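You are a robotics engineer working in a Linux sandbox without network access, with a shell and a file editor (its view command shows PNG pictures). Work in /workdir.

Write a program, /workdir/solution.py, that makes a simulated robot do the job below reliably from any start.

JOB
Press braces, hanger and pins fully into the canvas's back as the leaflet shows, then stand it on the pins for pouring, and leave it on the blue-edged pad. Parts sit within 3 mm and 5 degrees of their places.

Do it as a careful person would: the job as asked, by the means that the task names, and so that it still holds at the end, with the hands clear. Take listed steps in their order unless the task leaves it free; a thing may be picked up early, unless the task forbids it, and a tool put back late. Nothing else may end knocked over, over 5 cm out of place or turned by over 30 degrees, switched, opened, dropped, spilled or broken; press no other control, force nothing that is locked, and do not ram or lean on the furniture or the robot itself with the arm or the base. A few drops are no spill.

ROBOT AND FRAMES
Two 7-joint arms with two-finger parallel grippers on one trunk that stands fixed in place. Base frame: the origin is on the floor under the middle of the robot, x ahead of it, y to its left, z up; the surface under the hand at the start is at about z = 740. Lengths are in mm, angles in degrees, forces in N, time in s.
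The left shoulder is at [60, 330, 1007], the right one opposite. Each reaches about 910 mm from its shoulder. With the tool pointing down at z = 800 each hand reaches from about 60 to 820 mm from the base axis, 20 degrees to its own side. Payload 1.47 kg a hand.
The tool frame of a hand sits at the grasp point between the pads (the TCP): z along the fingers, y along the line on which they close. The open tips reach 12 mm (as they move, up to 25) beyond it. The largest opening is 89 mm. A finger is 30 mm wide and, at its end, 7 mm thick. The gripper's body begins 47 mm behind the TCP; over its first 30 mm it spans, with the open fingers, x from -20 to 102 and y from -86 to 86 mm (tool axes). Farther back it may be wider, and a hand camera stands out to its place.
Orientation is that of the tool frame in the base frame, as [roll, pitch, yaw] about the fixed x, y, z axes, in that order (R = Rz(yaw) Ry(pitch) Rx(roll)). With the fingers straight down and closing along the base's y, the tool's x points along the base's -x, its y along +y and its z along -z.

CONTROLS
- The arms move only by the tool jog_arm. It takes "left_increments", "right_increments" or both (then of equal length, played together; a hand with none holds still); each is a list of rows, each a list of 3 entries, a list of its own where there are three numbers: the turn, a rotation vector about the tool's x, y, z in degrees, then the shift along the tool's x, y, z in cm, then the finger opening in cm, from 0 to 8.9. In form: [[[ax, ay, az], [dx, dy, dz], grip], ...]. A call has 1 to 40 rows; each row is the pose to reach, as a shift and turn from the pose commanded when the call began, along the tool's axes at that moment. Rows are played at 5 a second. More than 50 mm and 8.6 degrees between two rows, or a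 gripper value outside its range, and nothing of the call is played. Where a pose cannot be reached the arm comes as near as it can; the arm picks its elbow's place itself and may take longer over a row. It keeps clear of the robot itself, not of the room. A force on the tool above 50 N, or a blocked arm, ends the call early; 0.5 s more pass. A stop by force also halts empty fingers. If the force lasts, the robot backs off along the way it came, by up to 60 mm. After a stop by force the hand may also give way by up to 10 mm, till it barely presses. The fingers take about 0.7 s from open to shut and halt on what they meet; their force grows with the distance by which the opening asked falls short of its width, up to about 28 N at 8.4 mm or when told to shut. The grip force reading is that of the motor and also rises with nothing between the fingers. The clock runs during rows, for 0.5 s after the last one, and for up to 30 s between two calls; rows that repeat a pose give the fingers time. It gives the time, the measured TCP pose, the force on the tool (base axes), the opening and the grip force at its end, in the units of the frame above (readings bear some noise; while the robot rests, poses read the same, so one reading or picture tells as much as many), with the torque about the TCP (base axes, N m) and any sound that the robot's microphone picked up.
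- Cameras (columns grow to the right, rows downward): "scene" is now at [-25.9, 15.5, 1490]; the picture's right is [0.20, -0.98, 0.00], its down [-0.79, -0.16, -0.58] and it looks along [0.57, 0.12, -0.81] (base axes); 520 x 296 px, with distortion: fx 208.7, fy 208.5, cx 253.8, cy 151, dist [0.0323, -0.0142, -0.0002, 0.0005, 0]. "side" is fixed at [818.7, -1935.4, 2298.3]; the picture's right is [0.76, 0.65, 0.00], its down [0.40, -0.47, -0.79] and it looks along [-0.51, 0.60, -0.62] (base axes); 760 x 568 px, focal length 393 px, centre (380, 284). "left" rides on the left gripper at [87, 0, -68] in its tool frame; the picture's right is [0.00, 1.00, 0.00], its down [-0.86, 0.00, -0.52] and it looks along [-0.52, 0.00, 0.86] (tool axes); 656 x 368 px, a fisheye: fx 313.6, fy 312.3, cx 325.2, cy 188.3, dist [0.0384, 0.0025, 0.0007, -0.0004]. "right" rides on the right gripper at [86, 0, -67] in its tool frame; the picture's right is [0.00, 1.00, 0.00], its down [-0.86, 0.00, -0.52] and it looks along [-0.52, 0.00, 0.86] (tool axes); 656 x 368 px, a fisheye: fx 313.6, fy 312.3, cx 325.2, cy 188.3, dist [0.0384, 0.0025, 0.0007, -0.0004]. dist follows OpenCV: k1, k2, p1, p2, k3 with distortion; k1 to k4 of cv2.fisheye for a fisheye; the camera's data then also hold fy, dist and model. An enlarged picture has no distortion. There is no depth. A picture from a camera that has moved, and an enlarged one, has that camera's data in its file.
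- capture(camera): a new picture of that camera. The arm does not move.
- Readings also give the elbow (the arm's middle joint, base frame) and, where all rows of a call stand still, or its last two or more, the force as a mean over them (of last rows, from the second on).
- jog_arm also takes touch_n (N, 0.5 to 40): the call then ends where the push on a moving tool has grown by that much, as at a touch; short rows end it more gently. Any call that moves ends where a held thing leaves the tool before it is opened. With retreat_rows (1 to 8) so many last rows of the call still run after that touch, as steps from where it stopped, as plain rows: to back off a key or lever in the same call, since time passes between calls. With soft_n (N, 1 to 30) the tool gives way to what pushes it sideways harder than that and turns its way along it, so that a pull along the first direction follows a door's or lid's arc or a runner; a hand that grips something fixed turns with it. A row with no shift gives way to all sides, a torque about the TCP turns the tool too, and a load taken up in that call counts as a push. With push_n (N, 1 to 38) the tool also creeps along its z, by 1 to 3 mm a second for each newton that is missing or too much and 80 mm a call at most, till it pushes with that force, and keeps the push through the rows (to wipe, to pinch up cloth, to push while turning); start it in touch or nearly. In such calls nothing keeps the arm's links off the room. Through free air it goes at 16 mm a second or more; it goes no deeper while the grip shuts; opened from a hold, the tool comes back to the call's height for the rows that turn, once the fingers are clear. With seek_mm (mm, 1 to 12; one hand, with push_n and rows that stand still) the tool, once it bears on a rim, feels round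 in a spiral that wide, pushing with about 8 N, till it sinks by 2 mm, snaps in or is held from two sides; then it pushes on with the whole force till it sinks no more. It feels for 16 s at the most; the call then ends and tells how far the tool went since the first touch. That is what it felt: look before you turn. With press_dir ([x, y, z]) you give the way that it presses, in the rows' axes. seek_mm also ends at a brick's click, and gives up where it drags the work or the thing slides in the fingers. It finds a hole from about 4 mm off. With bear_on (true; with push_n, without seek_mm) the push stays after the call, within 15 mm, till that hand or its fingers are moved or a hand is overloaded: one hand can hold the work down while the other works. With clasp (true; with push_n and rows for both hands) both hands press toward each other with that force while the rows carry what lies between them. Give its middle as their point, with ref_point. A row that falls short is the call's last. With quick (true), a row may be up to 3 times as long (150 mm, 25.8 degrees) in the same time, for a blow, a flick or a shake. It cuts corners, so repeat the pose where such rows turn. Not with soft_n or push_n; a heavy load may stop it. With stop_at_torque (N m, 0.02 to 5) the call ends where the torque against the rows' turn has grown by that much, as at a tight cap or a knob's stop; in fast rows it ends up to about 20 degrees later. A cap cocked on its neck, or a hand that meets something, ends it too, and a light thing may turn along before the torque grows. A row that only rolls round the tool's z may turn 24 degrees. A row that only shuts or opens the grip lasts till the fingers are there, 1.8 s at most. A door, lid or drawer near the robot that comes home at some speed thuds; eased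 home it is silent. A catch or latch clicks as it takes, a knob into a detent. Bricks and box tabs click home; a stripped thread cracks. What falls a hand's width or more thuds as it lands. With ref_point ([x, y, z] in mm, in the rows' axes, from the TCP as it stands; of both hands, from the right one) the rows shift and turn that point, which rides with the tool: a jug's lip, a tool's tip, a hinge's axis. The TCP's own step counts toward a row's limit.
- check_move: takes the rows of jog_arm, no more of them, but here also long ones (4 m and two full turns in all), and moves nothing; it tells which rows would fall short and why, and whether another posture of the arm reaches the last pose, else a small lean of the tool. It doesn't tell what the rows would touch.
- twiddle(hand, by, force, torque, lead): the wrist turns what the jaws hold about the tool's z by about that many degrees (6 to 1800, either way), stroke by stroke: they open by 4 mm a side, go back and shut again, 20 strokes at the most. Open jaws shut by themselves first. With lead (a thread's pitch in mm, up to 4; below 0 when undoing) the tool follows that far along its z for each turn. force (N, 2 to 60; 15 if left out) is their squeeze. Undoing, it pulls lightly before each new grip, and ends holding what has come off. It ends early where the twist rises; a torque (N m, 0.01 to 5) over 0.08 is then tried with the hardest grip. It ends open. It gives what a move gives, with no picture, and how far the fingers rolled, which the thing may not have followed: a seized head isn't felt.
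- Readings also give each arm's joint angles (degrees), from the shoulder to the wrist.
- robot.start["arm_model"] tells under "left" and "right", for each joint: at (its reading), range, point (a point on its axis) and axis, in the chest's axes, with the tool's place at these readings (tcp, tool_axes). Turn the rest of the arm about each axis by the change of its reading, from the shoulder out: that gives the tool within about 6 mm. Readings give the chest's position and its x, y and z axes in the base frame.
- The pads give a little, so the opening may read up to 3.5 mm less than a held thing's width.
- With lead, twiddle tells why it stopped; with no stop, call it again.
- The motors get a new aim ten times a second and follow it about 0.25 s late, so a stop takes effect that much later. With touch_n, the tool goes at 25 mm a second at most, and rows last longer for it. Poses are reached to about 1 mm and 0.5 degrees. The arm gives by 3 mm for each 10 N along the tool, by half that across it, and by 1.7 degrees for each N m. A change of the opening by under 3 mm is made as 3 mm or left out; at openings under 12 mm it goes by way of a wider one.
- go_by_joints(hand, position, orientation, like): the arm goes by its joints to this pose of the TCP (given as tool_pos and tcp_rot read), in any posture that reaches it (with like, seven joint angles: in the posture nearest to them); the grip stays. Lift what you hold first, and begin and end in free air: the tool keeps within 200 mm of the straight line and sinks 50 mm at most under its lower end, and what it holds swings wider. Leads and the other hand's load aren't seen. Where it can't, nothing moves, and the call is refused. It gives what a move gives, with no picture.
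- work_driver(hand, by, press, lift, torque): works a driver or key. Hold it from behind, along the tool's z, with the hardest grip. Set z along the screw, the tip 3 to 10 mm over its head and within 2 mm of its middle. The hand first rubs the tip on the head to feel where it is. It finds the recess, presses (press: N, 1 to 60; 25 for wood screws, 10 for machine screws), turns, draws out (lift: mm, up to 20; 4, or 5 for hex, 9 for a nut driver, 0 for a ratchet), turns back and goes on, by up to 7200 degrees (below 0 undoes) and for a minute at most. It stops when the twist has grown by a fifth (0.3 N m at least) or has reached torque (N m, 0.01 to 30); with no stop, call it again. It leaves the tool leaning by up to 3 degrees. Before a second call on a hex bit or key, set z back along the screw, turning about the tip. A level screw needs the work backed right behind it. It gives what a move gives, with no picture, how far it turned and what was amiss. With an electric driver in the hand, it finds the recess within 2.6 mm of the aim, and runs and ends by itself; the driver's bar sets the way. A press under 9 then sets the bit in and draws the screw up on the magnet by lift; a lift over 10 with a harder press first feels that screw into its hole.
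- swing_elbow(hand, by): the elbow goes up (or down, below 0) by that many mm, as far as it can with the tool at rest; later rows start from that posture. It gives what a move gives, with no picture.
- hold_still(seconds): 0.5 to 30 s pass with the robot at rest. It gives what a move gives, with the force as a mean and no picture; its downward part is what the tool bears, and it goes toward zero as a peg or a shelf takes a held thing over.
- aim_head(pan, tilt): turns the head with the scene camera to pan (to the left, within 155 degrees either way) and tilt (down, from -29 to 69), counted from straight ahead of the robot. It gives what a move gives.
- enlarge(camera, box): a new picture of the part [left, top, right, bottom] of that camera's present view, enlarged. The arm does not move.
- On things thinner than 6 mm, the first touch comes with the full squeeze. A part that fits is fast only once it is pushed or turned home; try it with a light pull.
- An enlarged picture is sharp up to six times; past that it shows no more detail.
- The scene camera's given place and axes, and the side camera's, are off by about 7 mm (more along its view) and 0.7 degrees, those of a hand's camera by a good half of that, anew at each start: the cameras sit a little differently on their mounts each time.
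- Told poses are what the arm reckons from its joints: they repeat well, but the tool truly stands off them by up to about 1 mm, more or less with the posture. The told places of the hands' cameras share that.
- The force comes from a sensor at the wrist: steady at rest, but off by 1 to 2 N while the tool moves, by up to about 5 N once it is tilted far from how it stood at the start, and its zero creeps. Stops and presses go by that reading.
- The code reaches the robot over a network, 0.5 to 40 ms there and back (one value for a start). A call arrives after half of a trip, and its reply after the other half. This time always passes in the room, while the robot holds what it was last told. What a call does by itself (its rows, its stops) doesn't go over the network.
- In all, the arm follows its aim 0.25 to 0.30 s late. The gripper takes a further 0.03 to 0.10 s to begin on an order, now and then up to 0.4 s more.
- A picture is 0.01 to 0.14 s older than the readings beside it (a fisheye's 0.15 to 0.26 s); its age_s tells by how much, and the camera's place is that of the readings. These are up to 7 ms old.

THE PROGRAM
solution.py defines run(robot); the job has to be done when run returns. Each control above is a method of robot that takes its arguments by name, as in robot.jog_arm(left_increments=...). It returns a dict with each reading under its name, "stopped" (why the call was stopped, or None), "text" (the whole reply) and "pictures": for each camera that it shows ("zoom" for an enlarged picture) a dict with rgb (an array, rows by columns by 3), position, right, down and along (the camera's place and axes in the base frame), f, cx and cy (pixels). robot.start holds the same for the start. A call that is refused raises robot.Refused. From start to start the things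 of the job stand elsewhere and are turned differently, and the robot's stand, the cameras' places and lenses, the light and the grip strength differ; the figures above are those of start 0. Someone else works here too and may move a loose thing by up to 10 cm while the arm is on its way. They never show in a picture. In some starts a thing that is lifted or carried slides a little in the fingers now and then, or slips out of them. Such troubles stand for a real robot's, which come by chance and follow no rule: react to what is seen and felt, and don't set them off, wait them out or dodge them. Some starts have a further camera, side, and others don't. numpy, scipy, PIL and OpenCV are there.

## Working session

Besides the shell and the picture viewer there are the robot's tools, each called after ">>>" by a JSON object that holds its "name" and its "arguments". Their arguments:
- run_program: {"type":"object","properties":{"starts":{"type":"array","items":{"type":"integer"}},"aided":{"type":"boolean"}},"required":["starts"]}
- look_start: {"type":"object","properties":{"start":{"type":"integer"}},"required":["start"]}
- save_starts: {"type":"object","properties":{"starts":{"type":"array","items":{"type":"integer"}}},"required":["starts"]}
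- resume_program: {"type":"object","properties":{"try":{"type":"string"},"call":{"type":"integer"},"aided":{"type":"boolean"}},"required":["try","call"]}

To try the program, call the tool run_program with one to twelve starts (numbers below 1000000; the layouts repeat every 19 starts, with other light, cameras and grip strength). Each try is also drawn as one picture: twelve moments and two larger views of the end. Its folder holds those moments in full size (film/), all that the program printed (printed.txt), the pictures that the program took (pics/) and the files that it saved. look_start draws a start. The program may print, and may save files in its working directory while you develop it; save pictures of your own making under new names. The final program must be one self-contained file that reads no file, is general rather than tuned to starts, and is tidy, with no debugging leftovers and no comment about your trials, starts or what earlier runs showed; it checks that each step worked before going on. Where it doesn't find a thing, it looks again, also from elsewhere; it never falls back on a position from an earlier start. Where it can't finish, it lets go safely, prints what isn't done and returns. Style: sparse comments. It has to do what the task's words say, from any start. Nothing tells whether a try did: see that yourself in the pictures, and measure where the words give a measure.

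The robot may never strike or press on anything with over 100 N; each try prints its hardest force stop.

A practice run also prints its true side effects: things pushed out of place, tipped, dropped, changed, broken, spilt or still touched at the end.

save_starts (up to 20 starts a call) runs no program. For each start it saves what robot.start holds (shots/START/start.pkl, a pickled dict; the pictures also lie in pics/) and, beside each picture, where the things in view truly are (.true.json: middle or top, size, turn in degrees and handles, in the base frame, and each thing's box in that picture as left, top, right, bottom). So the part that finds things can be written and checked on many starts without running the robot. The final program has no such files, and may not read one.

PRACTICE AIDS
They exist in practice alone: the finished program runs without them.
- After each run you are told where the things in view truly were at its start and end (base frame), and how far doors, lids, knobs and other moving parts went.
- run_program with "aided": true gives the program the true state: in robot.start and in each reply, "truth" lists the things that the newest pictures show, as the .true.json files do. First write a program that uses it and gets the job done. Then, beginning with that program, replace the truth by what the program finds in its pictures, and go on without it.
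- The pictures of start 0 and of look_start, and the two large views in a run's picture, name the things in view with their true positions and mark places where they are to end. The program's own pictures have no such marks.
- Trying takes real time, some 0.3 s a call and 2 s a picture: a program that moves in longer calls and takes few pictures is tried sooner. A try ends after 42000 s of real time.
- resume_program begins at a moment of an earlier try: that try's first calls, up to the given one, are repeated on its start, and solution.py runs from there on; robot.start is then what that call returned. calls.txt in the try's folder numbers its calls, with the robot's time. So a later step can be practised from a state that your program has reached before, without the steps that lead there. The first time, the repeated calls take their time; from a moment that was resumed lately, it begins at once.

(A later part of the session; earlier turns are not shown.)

View /workdir/runs/033_start5/film.png

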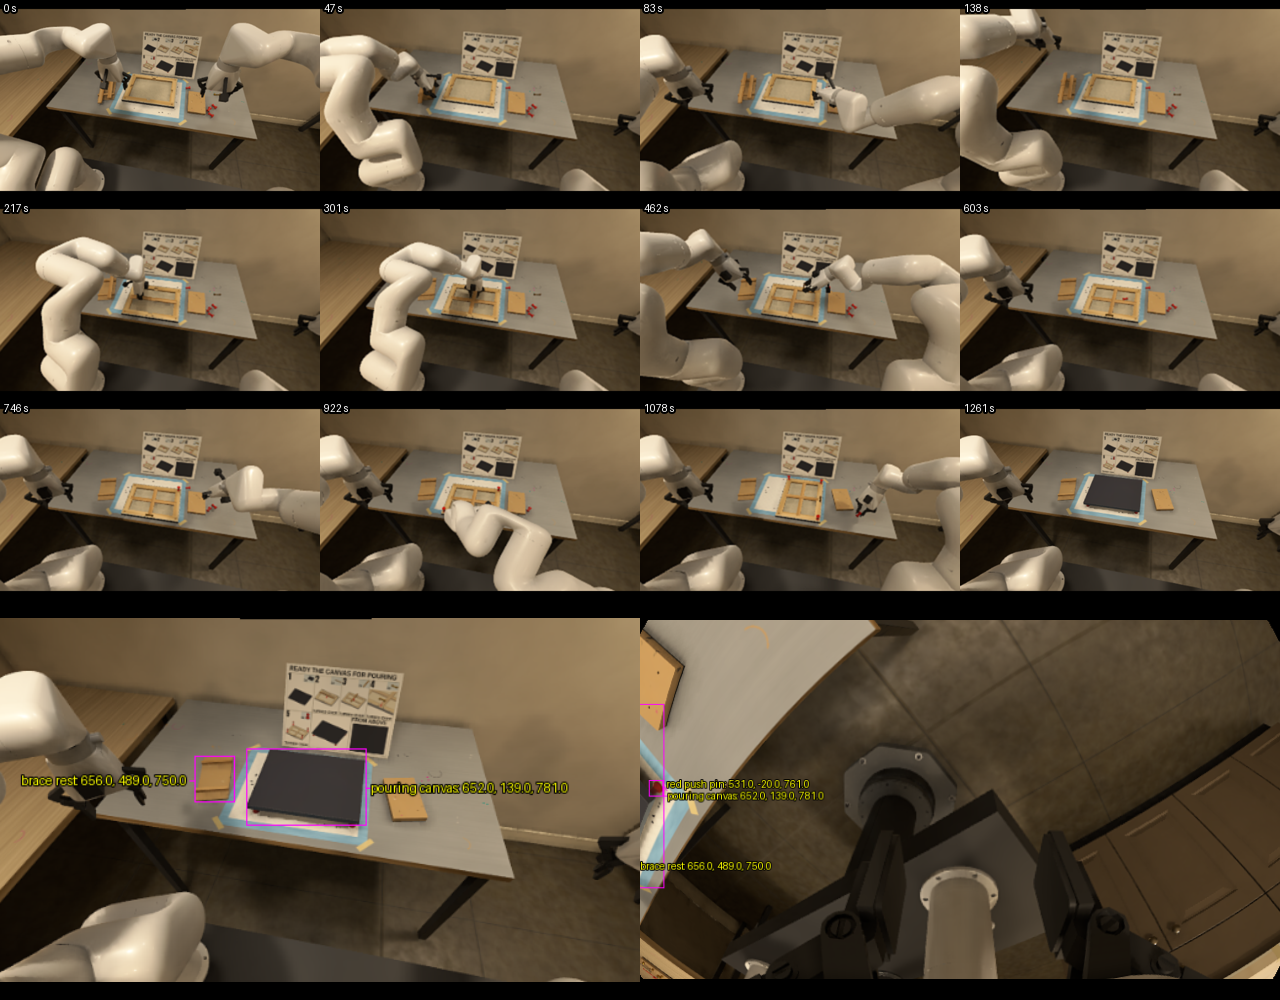

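```bash
cd /workdir && sed -n '/STATE 709/,/^take pin/p' runs/033_start5/log.txt | grep -v ' pic \|^pin\|back up' | cut -c1-170 | head -34; grep -c REFUSED runs/03[23]*/log.txt | tr '\n' ' '
```

```text
STATE 709 11 clock 954.00
  #710 955s jog r [467.6, -18.3, 870.2] [180.0, 0.1, 37.3] F [-0.5, 0.2, 0.0] g 0.00 q [31, 15, 6, 115, -2, 50, 2]   
  #711 957s go_ r [470.7, -323.7, 968.6] [176.8, -0.2, 0.7] F [-0.2, 0.4, 0.0] g 0.00 q [5, -11, -2, 129, -4, 62, 4]   
  #712 958s go_ r [299.5, -499.6, 1007.4] [-179.8, -0.3, -35.0] F [0.1, 0.2, 0.1] g 0.00 q [-23, -38, -10, 143, -6, 74, 6]   
  #713 960s jog r [300.7, -500.4, 1006.5] [179.7, 0.3, -35.1] F [0.0, 0.3, -0.3] g 0.00 q [-23, -37, -10, 142, -6, 74, 6]   
  #714 962s go_ l [548.0, 152.5, 1058.9] [-179.7, -28.8, -19.7] F [-0.3, -0.5, 0.4] g 88.80 q [13, -12, 7, 126, 2, 38, -1]   
  #715 962s jog l [547.6, 155.2, 1059.2] [179.8, -29.1, -19.5] F [-0.2, -0.4, 0.1] g 88.80 q [13, -13, 6, 126, 3, 37, -2]   
canvas 0.77 <[589.7 140.8 758. ] [-0.  -0.  89.9]> [np.float64(0.8420141111728221), np.float64(0.15717523760612853)]
   -> <[589.7 140.8 758. ] [-0.  -0.  89.9]> [{'centre': [590.0, 140.0, 749.0], 'yaw': 90.0, 'tilt': 0}]
lay out <[630.1  89.9 758. ] [   0.    0. -180.]> 65.04 90.17
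  #718 966s go_ l [556.4, 300.5, 869.7] [179.9, -0.1, 0.0] F [-0.3, -0.6, 0.2] g 88.80 q [5, 12, -1, 119, 0, 49, 3]   
  #719 967s jog l [555.7, 299.2, 827.4] [-180.0, 0.0, -0.1] F [0.0, -0.5, 0.5] g 88.80 q [5, 16, -1, 121, 0, 43, 3]   
  #720 969s jog l [555.5, 299.2, 827.3] [-180.0, 0.0, -0.1] F [-0.2, -0.6, 0.2] g 55.50 q [5, 16, -1, 121, 0, 43, 3]   
check canvas <[590.  140.4 758. ] [-0.   0.  89.9]> 0.79 [0.76 0.8 ]
  #723 971s jog l [556.6, 298.8, 789.1] [-180.0, 0.0, 0.0] F [-0.1, -0.2, 0.2] g 55.50 q [5, 21, -1, 122, 1, 37, 3]   
  #725 974s jog l [556.3, 299.9, 766.6] [-180.0, 0.0, -0.1] F [-0.3, -0.6, 0.3] g 55.50 q [4, 24, -1, 122, 1, 34, 3] {'touch_n': 6.0}  
  #726 979s jog l [556.7, 299.1, 768.4] [179.8, -0.2, -0.2] F [-0.8, -2.2, 3.3] g 37.60 q [4, 24, -1, 122, 1, 34, 3]   
  #727 986s jog l [470.7, 56.5, 773.4] [178.6, -0.3, 89.8] F [0.2, -0.7, -1.2] g 37.60 q [34, 22, 0, 124, -2, 33, 125]   
  #729 988s jog l [472.1, 54.7, 770.7] [179.7, -0.1, 90.1] F [-1.7, -1.0, 3.4] g 37.60 q [34, 23, 0, 123, -1, 34, 125] {'touch_n': 8}  
  #731 992s jog l [470.8, 55.5, 770.8] [179.4, -0.1, 90.1] F [-0.3, -0.6, 0.3] g 56.00 q [34, 22, 0, 124, -1, 34, 125]   
  #732 993s jog l [472.9, 56.5, 826.5] [-178.6, 0.2, 90.1] F [-0.2, -0.6, -0.1] g 56.00 q [32, 17, 1, 121, 1, 44, 123]   
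  #734 995s jog l [471.2, 55.4, 831.0] [179.5, -0.1, 90.2] F [-0.3, -0.8, 0.2] g 56.00 q [33, 15, 1, 122, -1, 42, 125]   
  #735 996s jog l [470.7, 55.3, 869.6] [179.5, -0.1, 90.2] F [-0.2, -0.3, -0.1] g 56.00 q [33, 11, 1, 120, -1, 48, 124]   
  #736 999s go_ l [589.7, 105.7, 1058.9] [-179.7, -29.1, -23.1] F [-0.2, -0.2, 0.3] g 56.00 q [22, -2, 2, 115, 0, 38, 0]   
  #737 1000s jog l [589.2, 105.5, 1058.5] [179.5, -29.0, -22.7] F [0.0, -0.4, 0.0] g 56.00 q [21, -2, 1, 115, 1, 38, 0]   
  #738 1001s jog l [589.3, 105.5, 1058.5] [179.5, -29.0, -22.7] F [-0.3, -0.3, 0.3] g 88.80 q [21, -2, 1, 115, 1, 38, 0]   
canvas 0.78 <[629.8  89.3 758. ] [ 0.  -0.   0.1]> [np.float64(0.2045342887822356), np.float64(0.8295543650758666)]
   -> <[629.8  89.3 758. ] [  -0.     0.  -179.9]> [{'centre': [630.0, 89.0, 749.0], 'yaw': -180.0, 'tilt': 0}]
lay out <[630.1  89.9 758. ] [   0.    0. -180.]> 0.69 0.05
  #741 1005s go_ l [299.8, 500.2, 1007.0] [180.0, 0.1, 34.8] F [-0.2, -0.5, 0.4] g 88.80 q [-23, -37, -10, 142, -6, 74, 6]   
  #742 1006s jog l [299.7, 500.2, 1007.0] [179.9, 0.0, 35.4] F [-0.2, -0.4, 0.2] g 88.80 q [-23, -37, -10, 142, -6, 74, 6]   
  #743 1008s go_ r [512.6, -188.2, 955.1] [-180.0, -28.8, 18.2] F [-0.1, 0.0, -0.5] g 0.00 q [15, -14, 2, 145, 2, 20, -3]   
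  #744 1009s jog r [513.4, -187.6, 955.1] [180.0, -29.3, 18.2] F [0.1, 0.1, -0.2] g 0.00 q [15, -14, 2, 146, 3, 19, -3]   
  #745 1010s jog r [513.4, -187.7, 955.1] [180.0, -29.3, 18.2] F [0.0, 0.1, -0.2] g 88.80 q [15, -14, 2, 146, 3, 19, -3]   
runs/032_start0/log.txt:0 runs/032_start1/log.txt:0 runs/032_start2/log.txt:3 runs/032_start4/log.txt:0 runs/033_start10/log.txt:4 runs/033_start11/log.txt:6 runs/033_start12/log.txt:0 runs/033_start13/log.txt:0 runs/033_start14/log.txt:5 runs/033_start15/log.txt:1 runs/033_start16/log.txt:0 runs/033_start5/log.txt:7 runs/033_start6/log.txt:0 runs/033_start7/log.txt:7 runs/033_start8/log.txt:0 runs/033_start9/log.txt:0 
```

```bash
cd /workdir && for s in 6 7 8 15; do echo == $s; grep -B5 -A1 'canvas slipped\|passed its limit' runs/033_start$s/log.txt | grep -v ' pic \|^pin\|back up\|^--\|^turning\|^canvas\|^check' | cut -c1-210; done
```

```text
== 6
press right 10 pin 2 [-158.8  -120.6    31.75] 6.13
  #420 559s jog r [756.3, -80.1, 821.7] [180.0, -10.4, 19.5] F [0.6, -0.3, 12.1] g 0.00 q [18, 58, 4, 56, -4, 56, 2] {'push_n': 12, 'press_dir': [-0.17020949916603256, -1.249000902703301e-16, 0.9854078984834901
    12 [ 0.6 -0.3 12.1] [3.02 1.58 5.83] 0
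  #421 561s jog r [758.4, -79.6, 820.1] [179.9, -9.8, 19.9] F [1.1, 0.3, 19.8] g 0.00 q [18, 60, 4, 53, -4, 58, 2] {'push_n': 20, 'press_dir': [-0.18051914525055998, -1.2836953722228372e-16, 0.9835714708133858]
    20 [ 1.1  0.3 19.8] [5.12 2.08 4.23] 0
  #422 563s jog r [757.8, -79.9, 816.3] [179.8, -7.8, 20.0] F [0.5, -0.4, 0.2] g 0.00 q [18, 63, 4, 48, -4, 62, 1] {'push_n': 26, 'press_dir': [-0.1702094991660325, -0.0017198603572034857, 0.9854063976218136], 
    26 [ 0.5 -0.4  0.2] [4.52 1.78 0.43] 1
  #772 1026s jog r [705.5, -106.9, 787.6] [179.8, 0.0, 3.2] F [0.3, -0.6, 0.7] g 56.10 q [10, 56, 15, 64, -14, 62, 22]   stops so far: 1, the hardest at 50 N
  #773 1028s jog r [706.5, -106.4, 767.2] [179.8, 0.0, 3.1] F [0.6, -0.5, 0.5] g 56.10 q [11, 58, 14, 64, -14, 60, 22] {'touch_n': 6.0}  stops so far: 1, the hardest at 50 N
  #774 1033s jog r [707.0, -107.1, 768.3] [-179.9, -0.1, 3.1] F [0.3, -0.9, 3.7] g 37.70 q [10, 58, 14, 64, -14, 60, 22]   stops so far: 1, the hardest at 50 N
  #775 1034s jog r [695.6, -96.1, 824.8] [179.9, -15.6, 3.0] F [0.5, -0.6, 0.3] g 0.00 q [12, 40, 12, 89, -20, 38, 31]  stopped in row 6 (right hand): the held thing left the tool; the commanded pose is now the
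TROUBLE standing the canvas on its pins the canvas slipped in the fingers call 776
  #777 1038s jog r [681.9, -96.7, 873.4] [180.0, -15.6, 3.1] F [0.6, -0.3, 0.3] g 0.00 q [11, 34, 13, 92, -18, 42, 30]   stops so far: 1, the hardest at 50 N
  #815 1098s jog r [704.6, -106.3, 787.6] [179.9, -0.1, 3.0] F [0.6, -0.5, 0.0] g 56.10 q [16, 55, 6, 64, -6, 61, 19]   stops so far: 1, the hardest at 50 N
  #816 1100s jog r [704.2, -105.4, 767.1] [179.9, -0.1, 3.0] F [0.5, -0.1, 0.3] g 56.10 q [16, 56, 6, 65, -6, 59, 19] {'touch_n': 6.0}  stops so far: 1, the hardest at 50 N
  #817 1105s jog r [704.1, -104.8, 768.2] [-179.8, -0.1, 3.2] F [-0.7, -0.3, 2.8] g 37.70 q [16, 56, 6, 65, -6, 59, 19]   stops so far: 1, the hardest at 50 N
  #818 1106s jog r [694.3, -93.9, 825.0] [179.6, -15.7, 3.2] F [0.6, -0.2, 0.6] g 0.00 q [20, 39, 2, 90, -11, 36, 26]  stopped in row 6 (right hand): the held thing left the tool; the commanded pose is now the 
TROUBLE standing the canvas on its pins the canvas slipped in the fingers call 819
  #820 1110s jog r [680.9, -94.5, 872.9] [179.7, -15.7, 3.1] F [0.0, -0.5, 0.1] g 0.00 q [20, 33, 3, 92, -11, 41, 26]   stops so far: 1, the hardest at 50 N
  #858 1170s jog r [705.9, -104.4, 792.2] [-179.8, -0.3, 2.9] F [0.6, -0.3, 1.8] g 56.10 q [16, 55, 5, 64, -5, 61, 19]   stops so far: 1, the hardest at 50 N
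  #860 1172s jog r [704.6, -103.8, 767.7] [-179.9, 0.1, 2.9] F [0.2, -0.5, 0.2] g 56.10 q [16, 57, 5, 64, -5, 59, 19] {'touch_n': 6.0}  stops so far: 1, the hardest at 50 N
  #861 1178s jog r [704.9, -104.2, 768.2] [-179.8, 0.0, 3.0] F [-0.5, -0.8, 2.2] g 37.70 q [16, 57, 5, 64, -5, 59, 19]   stops so far: 1, the hardest at 50 N
  #862 1179s jog r [704.7, -107.3, 789.6] [178.3, -7.0, 2.2] F [1.6, -2.1, -2.5] g 38.40 q [18, 49, 3, 76, -8, 49, 22]  stopped in row 4 (right hand): the force on the tool passed its limit at 50 N (the reading
TROUBLE standing the canvas on its pins the right hand did not get to its place (stopped in row 4 (right hand): the force on the tool passed its limit at 50 N (the readings are from after the stop); the command
  #863 1180s jog r [704.6, -103.6, 783.7] [178.9, -5.0, 2.8] F [0.5, -0.5, 0.0] g 0.00 q [18, 51, 4, 73, -7, 52, 21]  stopped in row 1 (right hand): the held thing left the tool; the commanded pose is now the m
  #883 1214s jog r [706.2, -104.4, 789.6] [180.0, -0.2, 4.7] F [0.7, -0.3, 0.1] g 56.10 q [22, 55, -5, 64, 5, 61, 12]   stops so far: 2, the hardest at 50 N
  #885 1217s jog r [704.1, -107.1, 766.4] [180.0, 0.0, 4.2] F [0.6, -0.7, 0.6] g 56.10 q [22, 56, -5, 65, 5, 59, 12] {'touch_n': 6.0}  stops so far: 2, the hardest at 50 N
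  #887 1224s jog r [704.5, -105.4, 768.1] [-179.7, 0.0, 4.4] F [-1.5, 0.1, 3.6] g 37.70 q [22, 56, -5, 65, 5, 59, 12]   stops so far: 2, the hardest at 50 N
  #888 1226s jog r [706.7, -93.9, 824.7] [179.8, -16.2, 4.4] F [-0.2, 0.2, 0.0] g 0.00 q [28, 42, -9, 87, 2, 36, 17]  stopped in row 5 (right hand): the held thing left the tool; the commanded pose is now the m
TROUBLE standing the canvas on its pins the canvas slipped in the fingers call 889
  #890 1229s jog r [692.7, -94.4, 872.4] [179.8, -16.2, 4.5] F [0.5, -0.3, 0.0] g 0.00 q [29, 35, -10, 90, 1, 40, 17]   stops so far: 2, the hardest at 50 N
== 7
  #375 512s jog r [703.6, -191.3, 828.0] [-180.0, -0.1, 12.3] F [-0.9, 0.4, 0.0] g 0.00 q [8, 46, 6, 74, -5, 61, 3]   
  #376 514s jog r [704.0, -191.5, 820.3] [179.8, -0.2, 12.3] F [-0.3, 0.5, 0.8] g 0.00 q [8, 46, 6, 74, -6, 60, 3] {'touch_n': 4} stopped in row 5 (right hand): the force on the tool changed by as much as was a
press right 0 pin 2 [-158.8  -120.6    31.75] 6.67
  #377 517s jog r [704.5, -191.2, 819.9] [179.6, 0.0, 12.3] F [-1.2, 0.1, 12.2] g 0.00 q [8, 47, 6, 74, -6, 60, 3] {'push_n': 12, 'press_dir': [-0.0034906514152237313, -0.0034906301489806813, 0.9999878153526973
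    12 [-1.2  0.1 12.2] [0.69 0.06 6.27] 0
  #378 519s jog r [704.3, -191.7, 815.0] [179.5, 0.3, 12.2] F [-0.4, 0.3, 0.9] g 0.00 q [8, 47, 6, 74, -6, 60, 3] {'push_n': 20, 'press_dir': [0.0, -0.006981260297961684, 0.9999756307053947], 'soft_n': 1} stopp
    20 [-0.4  0.3  0.9] [ 0.49 -0.44  1.37] 1
press left 0 pin 3 [ 158.8  -120.6    31.75] 6.20
  #748 996s jog l [697.6, 125.4, 819.5] [-179.7, 0.2, -17.6] F [-0.7, -0.3, 11.2] g 0.00 q [19, 49, -2, 69, 2, 62, 0] {'push_n': 12, 'press_dir': [-0.0017453283658983088, 1.2246063538223773e-16, 0.9999984769132
    12 [-0.7 -0.3 11.2] [ 0.85 -0.36  5.9 ] 0
  #749 999s jog l [697.6, 125.0, 818.6] [-179.8, 0.3, -17.6] F [-0.5, -0.1, 19.4] g 0.00 q [19, 49, -2, 69, 2, 62, 0] {'push_n': 20, 'press_dir': [0.003490651415223732, 0.005235931932136361, 0.9999801999887292]
    20 [-0.5 -0.1 19.4] [ 0.85 -0.76  5.  ] 0
  #750 1001s jog l [697.2, 125.6, 814.2] [-179.6, 0.4, -17.6] F [-0.6, 0.0, 1.5] g 0.00 q [19, 50, -2, 69, 1, 62, 0] {'push_n': 26, 'press_dir': [0.005235963831419579, 0.0034906035662377183, 0.9999801999887292]
    26 [-0.6  0.   1.5] [ 0.45 -0.16  0.6 ] 1
  #778 1061s jog l [435.1, 291.9, 975.3] [-179.8, 0.2, 0.6] F [0.2, -0.4, 0.1] g 56.30 q [82, -46, -61, 131, -40, 79, 41]   stops so far: 2, the hardest at 50 N
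  #779 1062s go_ l [384.2, 415.6, 994.9] [179.0, 0.0, 17.6] F [0.4, -0.3, -0.1] g 56.30 q [51, -49, -50, 136, -35, 82, 36]   stops so far: 2, the hardest at 50 N
  #780 1064s go_ l [299.1, 499.7, 1007.8] [179.9, 0.1, 35.0] F [0.4, -0.3, -0.1] g 56.30 q [16, -49, -37, 141, -27, 83, 28]   stops so far: 2, the hardest at 50 N
  #781 1065s jog l [300.6, 500.4, 1006.8] [-180.0, 0.1, 34.9] F [0.3, -0.4, 0.0] g 56.30 q [16, -49, -38, 141, -28, 82, 28]   stops so far: 2, the hardest at 50 N
  #782 1068s jog r [671.9, 0.8, 1034.0] [147.3, -0.4, 91.1] F [-1.9, 0.5, -0.1] g 0.00 q [31, 23, 1, 87, -24, 44, -45]  stopped in row 13 (right hand): the held thing left the tool; the commanded pose is now th
TROUBLE standing the canvas on its pins the canvas slipped in the fingers call 783
  #784 1072s jog r [644.9, -0.5, 1078.0] [147.4, -0.7, 91.1] F [-2.2, 0.3, 0.4] g 0.00 q [32, 18, 2, 88, -23, 48, -46]   stops so far: 2, the hardest at 50 N
== 8
press right 0 pin 2 [-158.8  -120.6    31.75] 6.58
  #397 539s jog r [655.4, -25.5, 820.0] [-179.8, 0.3, 27.1] F [-0.9, -0.7, 11.3] g 0.00 q [30, 49, -5, 69, 4, 62, -2] {'push_n': 12, 'press_dir': [0.0, 1.224646799147353e-16, 1.0], 'soft_n': 1}  
    12 [-0.9 -0.7 11.3] [0.5  1.11 6.38] 0
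  #398 541s jog r [655.3, -24.9, 819.2] [-179.9, 0.5, 27.1] F [-0.2, -0.4, 19.9] g 0.00 q [30, 50, -5, 68, 4, 63, -2] {'push_n': 20, 'press_dir': [0.005235963831419579, 0.0034906035662377183, 0.9999801999887293
    20 [-0.2 -0.4 19.9] [0.4  1.71 5.58] 0
  #399 542s jog r [656.4, -25.0, 814.9] [-179.9, 0.5, 27.1] F [-0.1, -0.3, 0.8] g 0.00 q [30, 50, -5, 68, 4, 62, -2] {'push_n': 26, 'press_dir': [0.008726535498373936, 0.0017452619091421347, 0.9999604000354535]
    26 [-0.1 -0.3  0.8] [1.5  1.61 1.28] 1
  #623 836s jog l [383.8, 237.0, 786.6] [179.8, 0.2, -93.4] F [0.1, -0.2, 0.7] g 55.90 q [26, -3, -10, 156, -2, 28, -76]   stops so far: 1, the hardest at 50 N
  #624 838s jog l [382.7, 236.9, 768.0] [-179.6, -0.2, -92.9] F [0.3, -0.2, 0.8] g 55.90 q [26, 0, -10, 157, 0, 22, -77] {'touch_n': 6.0}  stops so far: 1, the hardest at 50 N
  #625 846s jog l [383.1, 236.9, 768.3] [-179.6, -0.2, -93.3] F [-0.1, 0.0, 0.7] g 37.60 q [26, 0, -10, 157, 0, 22, -78]   stops so far: 1, the hardest at 50 N
  #626 848s jog l [407.2, 169.0, 805.2] [179.8, -0.2, -93.1] F [-0.1, -0.3, 0.2] g 0.00 q [30, 1, -5, 146, 1, 33, -69]  stopped in row 6 (left hand): the held thing left the tool; the commanded pose is now the 
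TROUBLE fitting the fourth pin the canvas slipped in the fingers call 627
  #628 851s jog l [407.0, 169.6, 855.5] [179.9, -0.3, -93.1] F [-0.1, -0.1, 0.4] g 0.00 q [30, -6, -5, 144, 0, 42, -68]   stops so far: 1, the hardest at 50 N
  #781 1047s jog l [525.8, 209.6, 787.1] [179.8, -0.3, 0.1] F [-0.3, -0.3, 0.4] g 55.90 q [11, 18, 3, 126, -2, 35, 16]   stops so far: 1, the hardest at 50 N
  #782 1048s jog l [525.6, 209.8, 767.9] [-179.8, 0.3, 0.1] F [-0.1, -0.3, 0.5] g 55.90 q [12, 21, 3, 126, -2, 33, 16] {'touch_n': 6.0}  stops so far: 1, the hardest at 50 N
  #783 1053s jog l [525.6, 209.6, 768.3] [-180.0, 0.1, -0.1] F [-2.2, 0.6, 5.0] g 37.60 q [12, 21, 3, 126, -2, 33, 16]   stops so far: 1, the hardest at 50 N
  #784 1055s jog l [499.9, 237.2, 804.5] [-179.9, 0.0, -0.1] F [-0.3, -0.2, 0.5] g 0.00 q [10, 12, 2, 132, -1, 36, 13]  stopped in row 5 (left hand): the held thing left the tool; the commanded pose is now the 
TROUBLE standing the canvas on its pins the canvas slipped in the fingers call 785
  #786 1058s jog l [499.8, 237.2, 854.5] [-179.8, 0.1, -0.1] F [-0.3, -0.2, 0.1] g 0.00 q [9, 6, 3, 130, -1, 44, 12]   stops so far: 1, the hardest at 50 N
  #833 1151s jog r [391.9, -198.1, 973.9] [-179.7, 0.1, 0.0] F [0.1, 0.1, 0.2] g 55.90 q [99, -55, -59, 134, -44, 84, 61]   stops so far: 1, the hardest at 50 N
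  #834 1152s go_ r [384.2, -366.7, 991.7] [-179.5, 0.3, -17.4] F [0.4, -0.1, 0.1] g 55.90 q [68, -60, -53, 136, -43, 90, 52]   stops so far: 1, the hardest at 50 N
  #835 1154s go_ r [300.4, -500.2, 1006.7] [-179.9, 0.2, -34.9] F [0.2, -0.1, -0.4] g 55.90 q [35, -62, -46, 139, -39, 93, 41]   stops so far: 1, the hardest at 50 N
  #836 1155s jog r [300.2, -500.2, 1006.9] [179.7, -0.1, -34.9] F [0.3, 0.2, -0.3] g 55.90 q [35, -62, -46, 139, -40, 93, 42]   stops so far: 1, the hardest at 50 N
  #837 1156s jog l [527.7, 133.6, 1034.0] [-178.8, -0.1, -90.0] F [0.0, -0.3, 0.1] g 0.00 q [16, 5, 7, 101, -1, 74, -66]  stopped in row 6 (left hand): the held thing left the tool; the commanded pose is now th
TROUBLE standing the canvas on its pins the canvas slipped in the fingers call 838
  #839 1160s jog l [526.9, 133.4, 1083.4] [-178.7, -0.1, -90.1] F [0.1, -0.2, 0.1] g 0.00 q [16, 5, 7, 93, -1, 82, -67]   stops so far: 1, the hardest at 50 N
== 15
  #768 1006s jog r [593.3, -175.3, 787.8] [-179.7, -0.1, -0.5] F [0.5, 0.3, 1.8] g 56.30 q [14, 30, 2, 108, -1, 42, 18]   
  #769 1008s jog r [593.6, -176.3, 766.7] [179.7, 0.0, -1.0] F [0.0, 0.3, 2.2] g 56.30 q [14, 32, 2, 108, -2, 40, 18] {'touch_n': 6.0}  
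  #770 1013s jog r [593.5, -176.7, 767.9] [-180.0, -0.1, -0.8] F [-0.4, 1.5, 5.9] g 37.60 q [14, 32, 2, 108, -2, 40, 18]   
  #771 1018s jog r [502.8, -112.9, 960.1] [179.2, -76.2, 0.3] F [-0.9, 1.7, 1.8] g 0.00 q [59, -9, -19, 150, -126, 52, 147]  stopped in row 24 (right hand): the held thing left the tool; the commanded pose is n
TROUBLE standing the canvas on its pins the canvas slipped in the fingers call 772
  #773 1022s jog r [453.6, -113.0, 972.5] [179.1, -76.2, 0.4] F [-0.5, 1.3, 2.1] g 0.00 q [61, -18, -14, 158, -118, 56, 141]   
  #790 1043s jog l [469.0, -5.9, 787.5] [-179.9, 0.0, -83.9] F [0.3, 0.1, 0.4] g 56.00 q [32, 26, 8, 114, -5, 40, -41]   
  #791 1044s jog l [468.4, -5.6, 767.0] [-180.0, 0.0, -83.9] F [0.4, 0.2, 0.5] g 56.00 q [32, 28, 8, 115, -6, 37, -40] {'touch_n': 6.0}  
  #792 1050s jog l [468.3, -5.6, 768.1] [-179.9, 0.1, -84.0] F [1.5, 0.5, 3.8] g 37.60 q [32, 28, 8, 115, -6, 37, -40]   
  #793 1052s jog l [396.6, -62.6, 790.0] [179.7, 0.0, -91.1] F [0.1, 0.1, 0.4] g 0.00 q [38, 24, 12, 117, -7, 40, -37]  stopped in row 9 (left hand): the held thing left the tool; the commanded pose is now the 
TROUBLE standing the canvas on its pins the canvas slipped in the fingers call 794
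  #795 1055s jog l [397.3, -62.4, 840.3] [179.6, 0.0, -91.1] F [0.3, 0.1, 0.3] g 0.00 q [37, 19, 13, 116, -6, 47, -38]   
```

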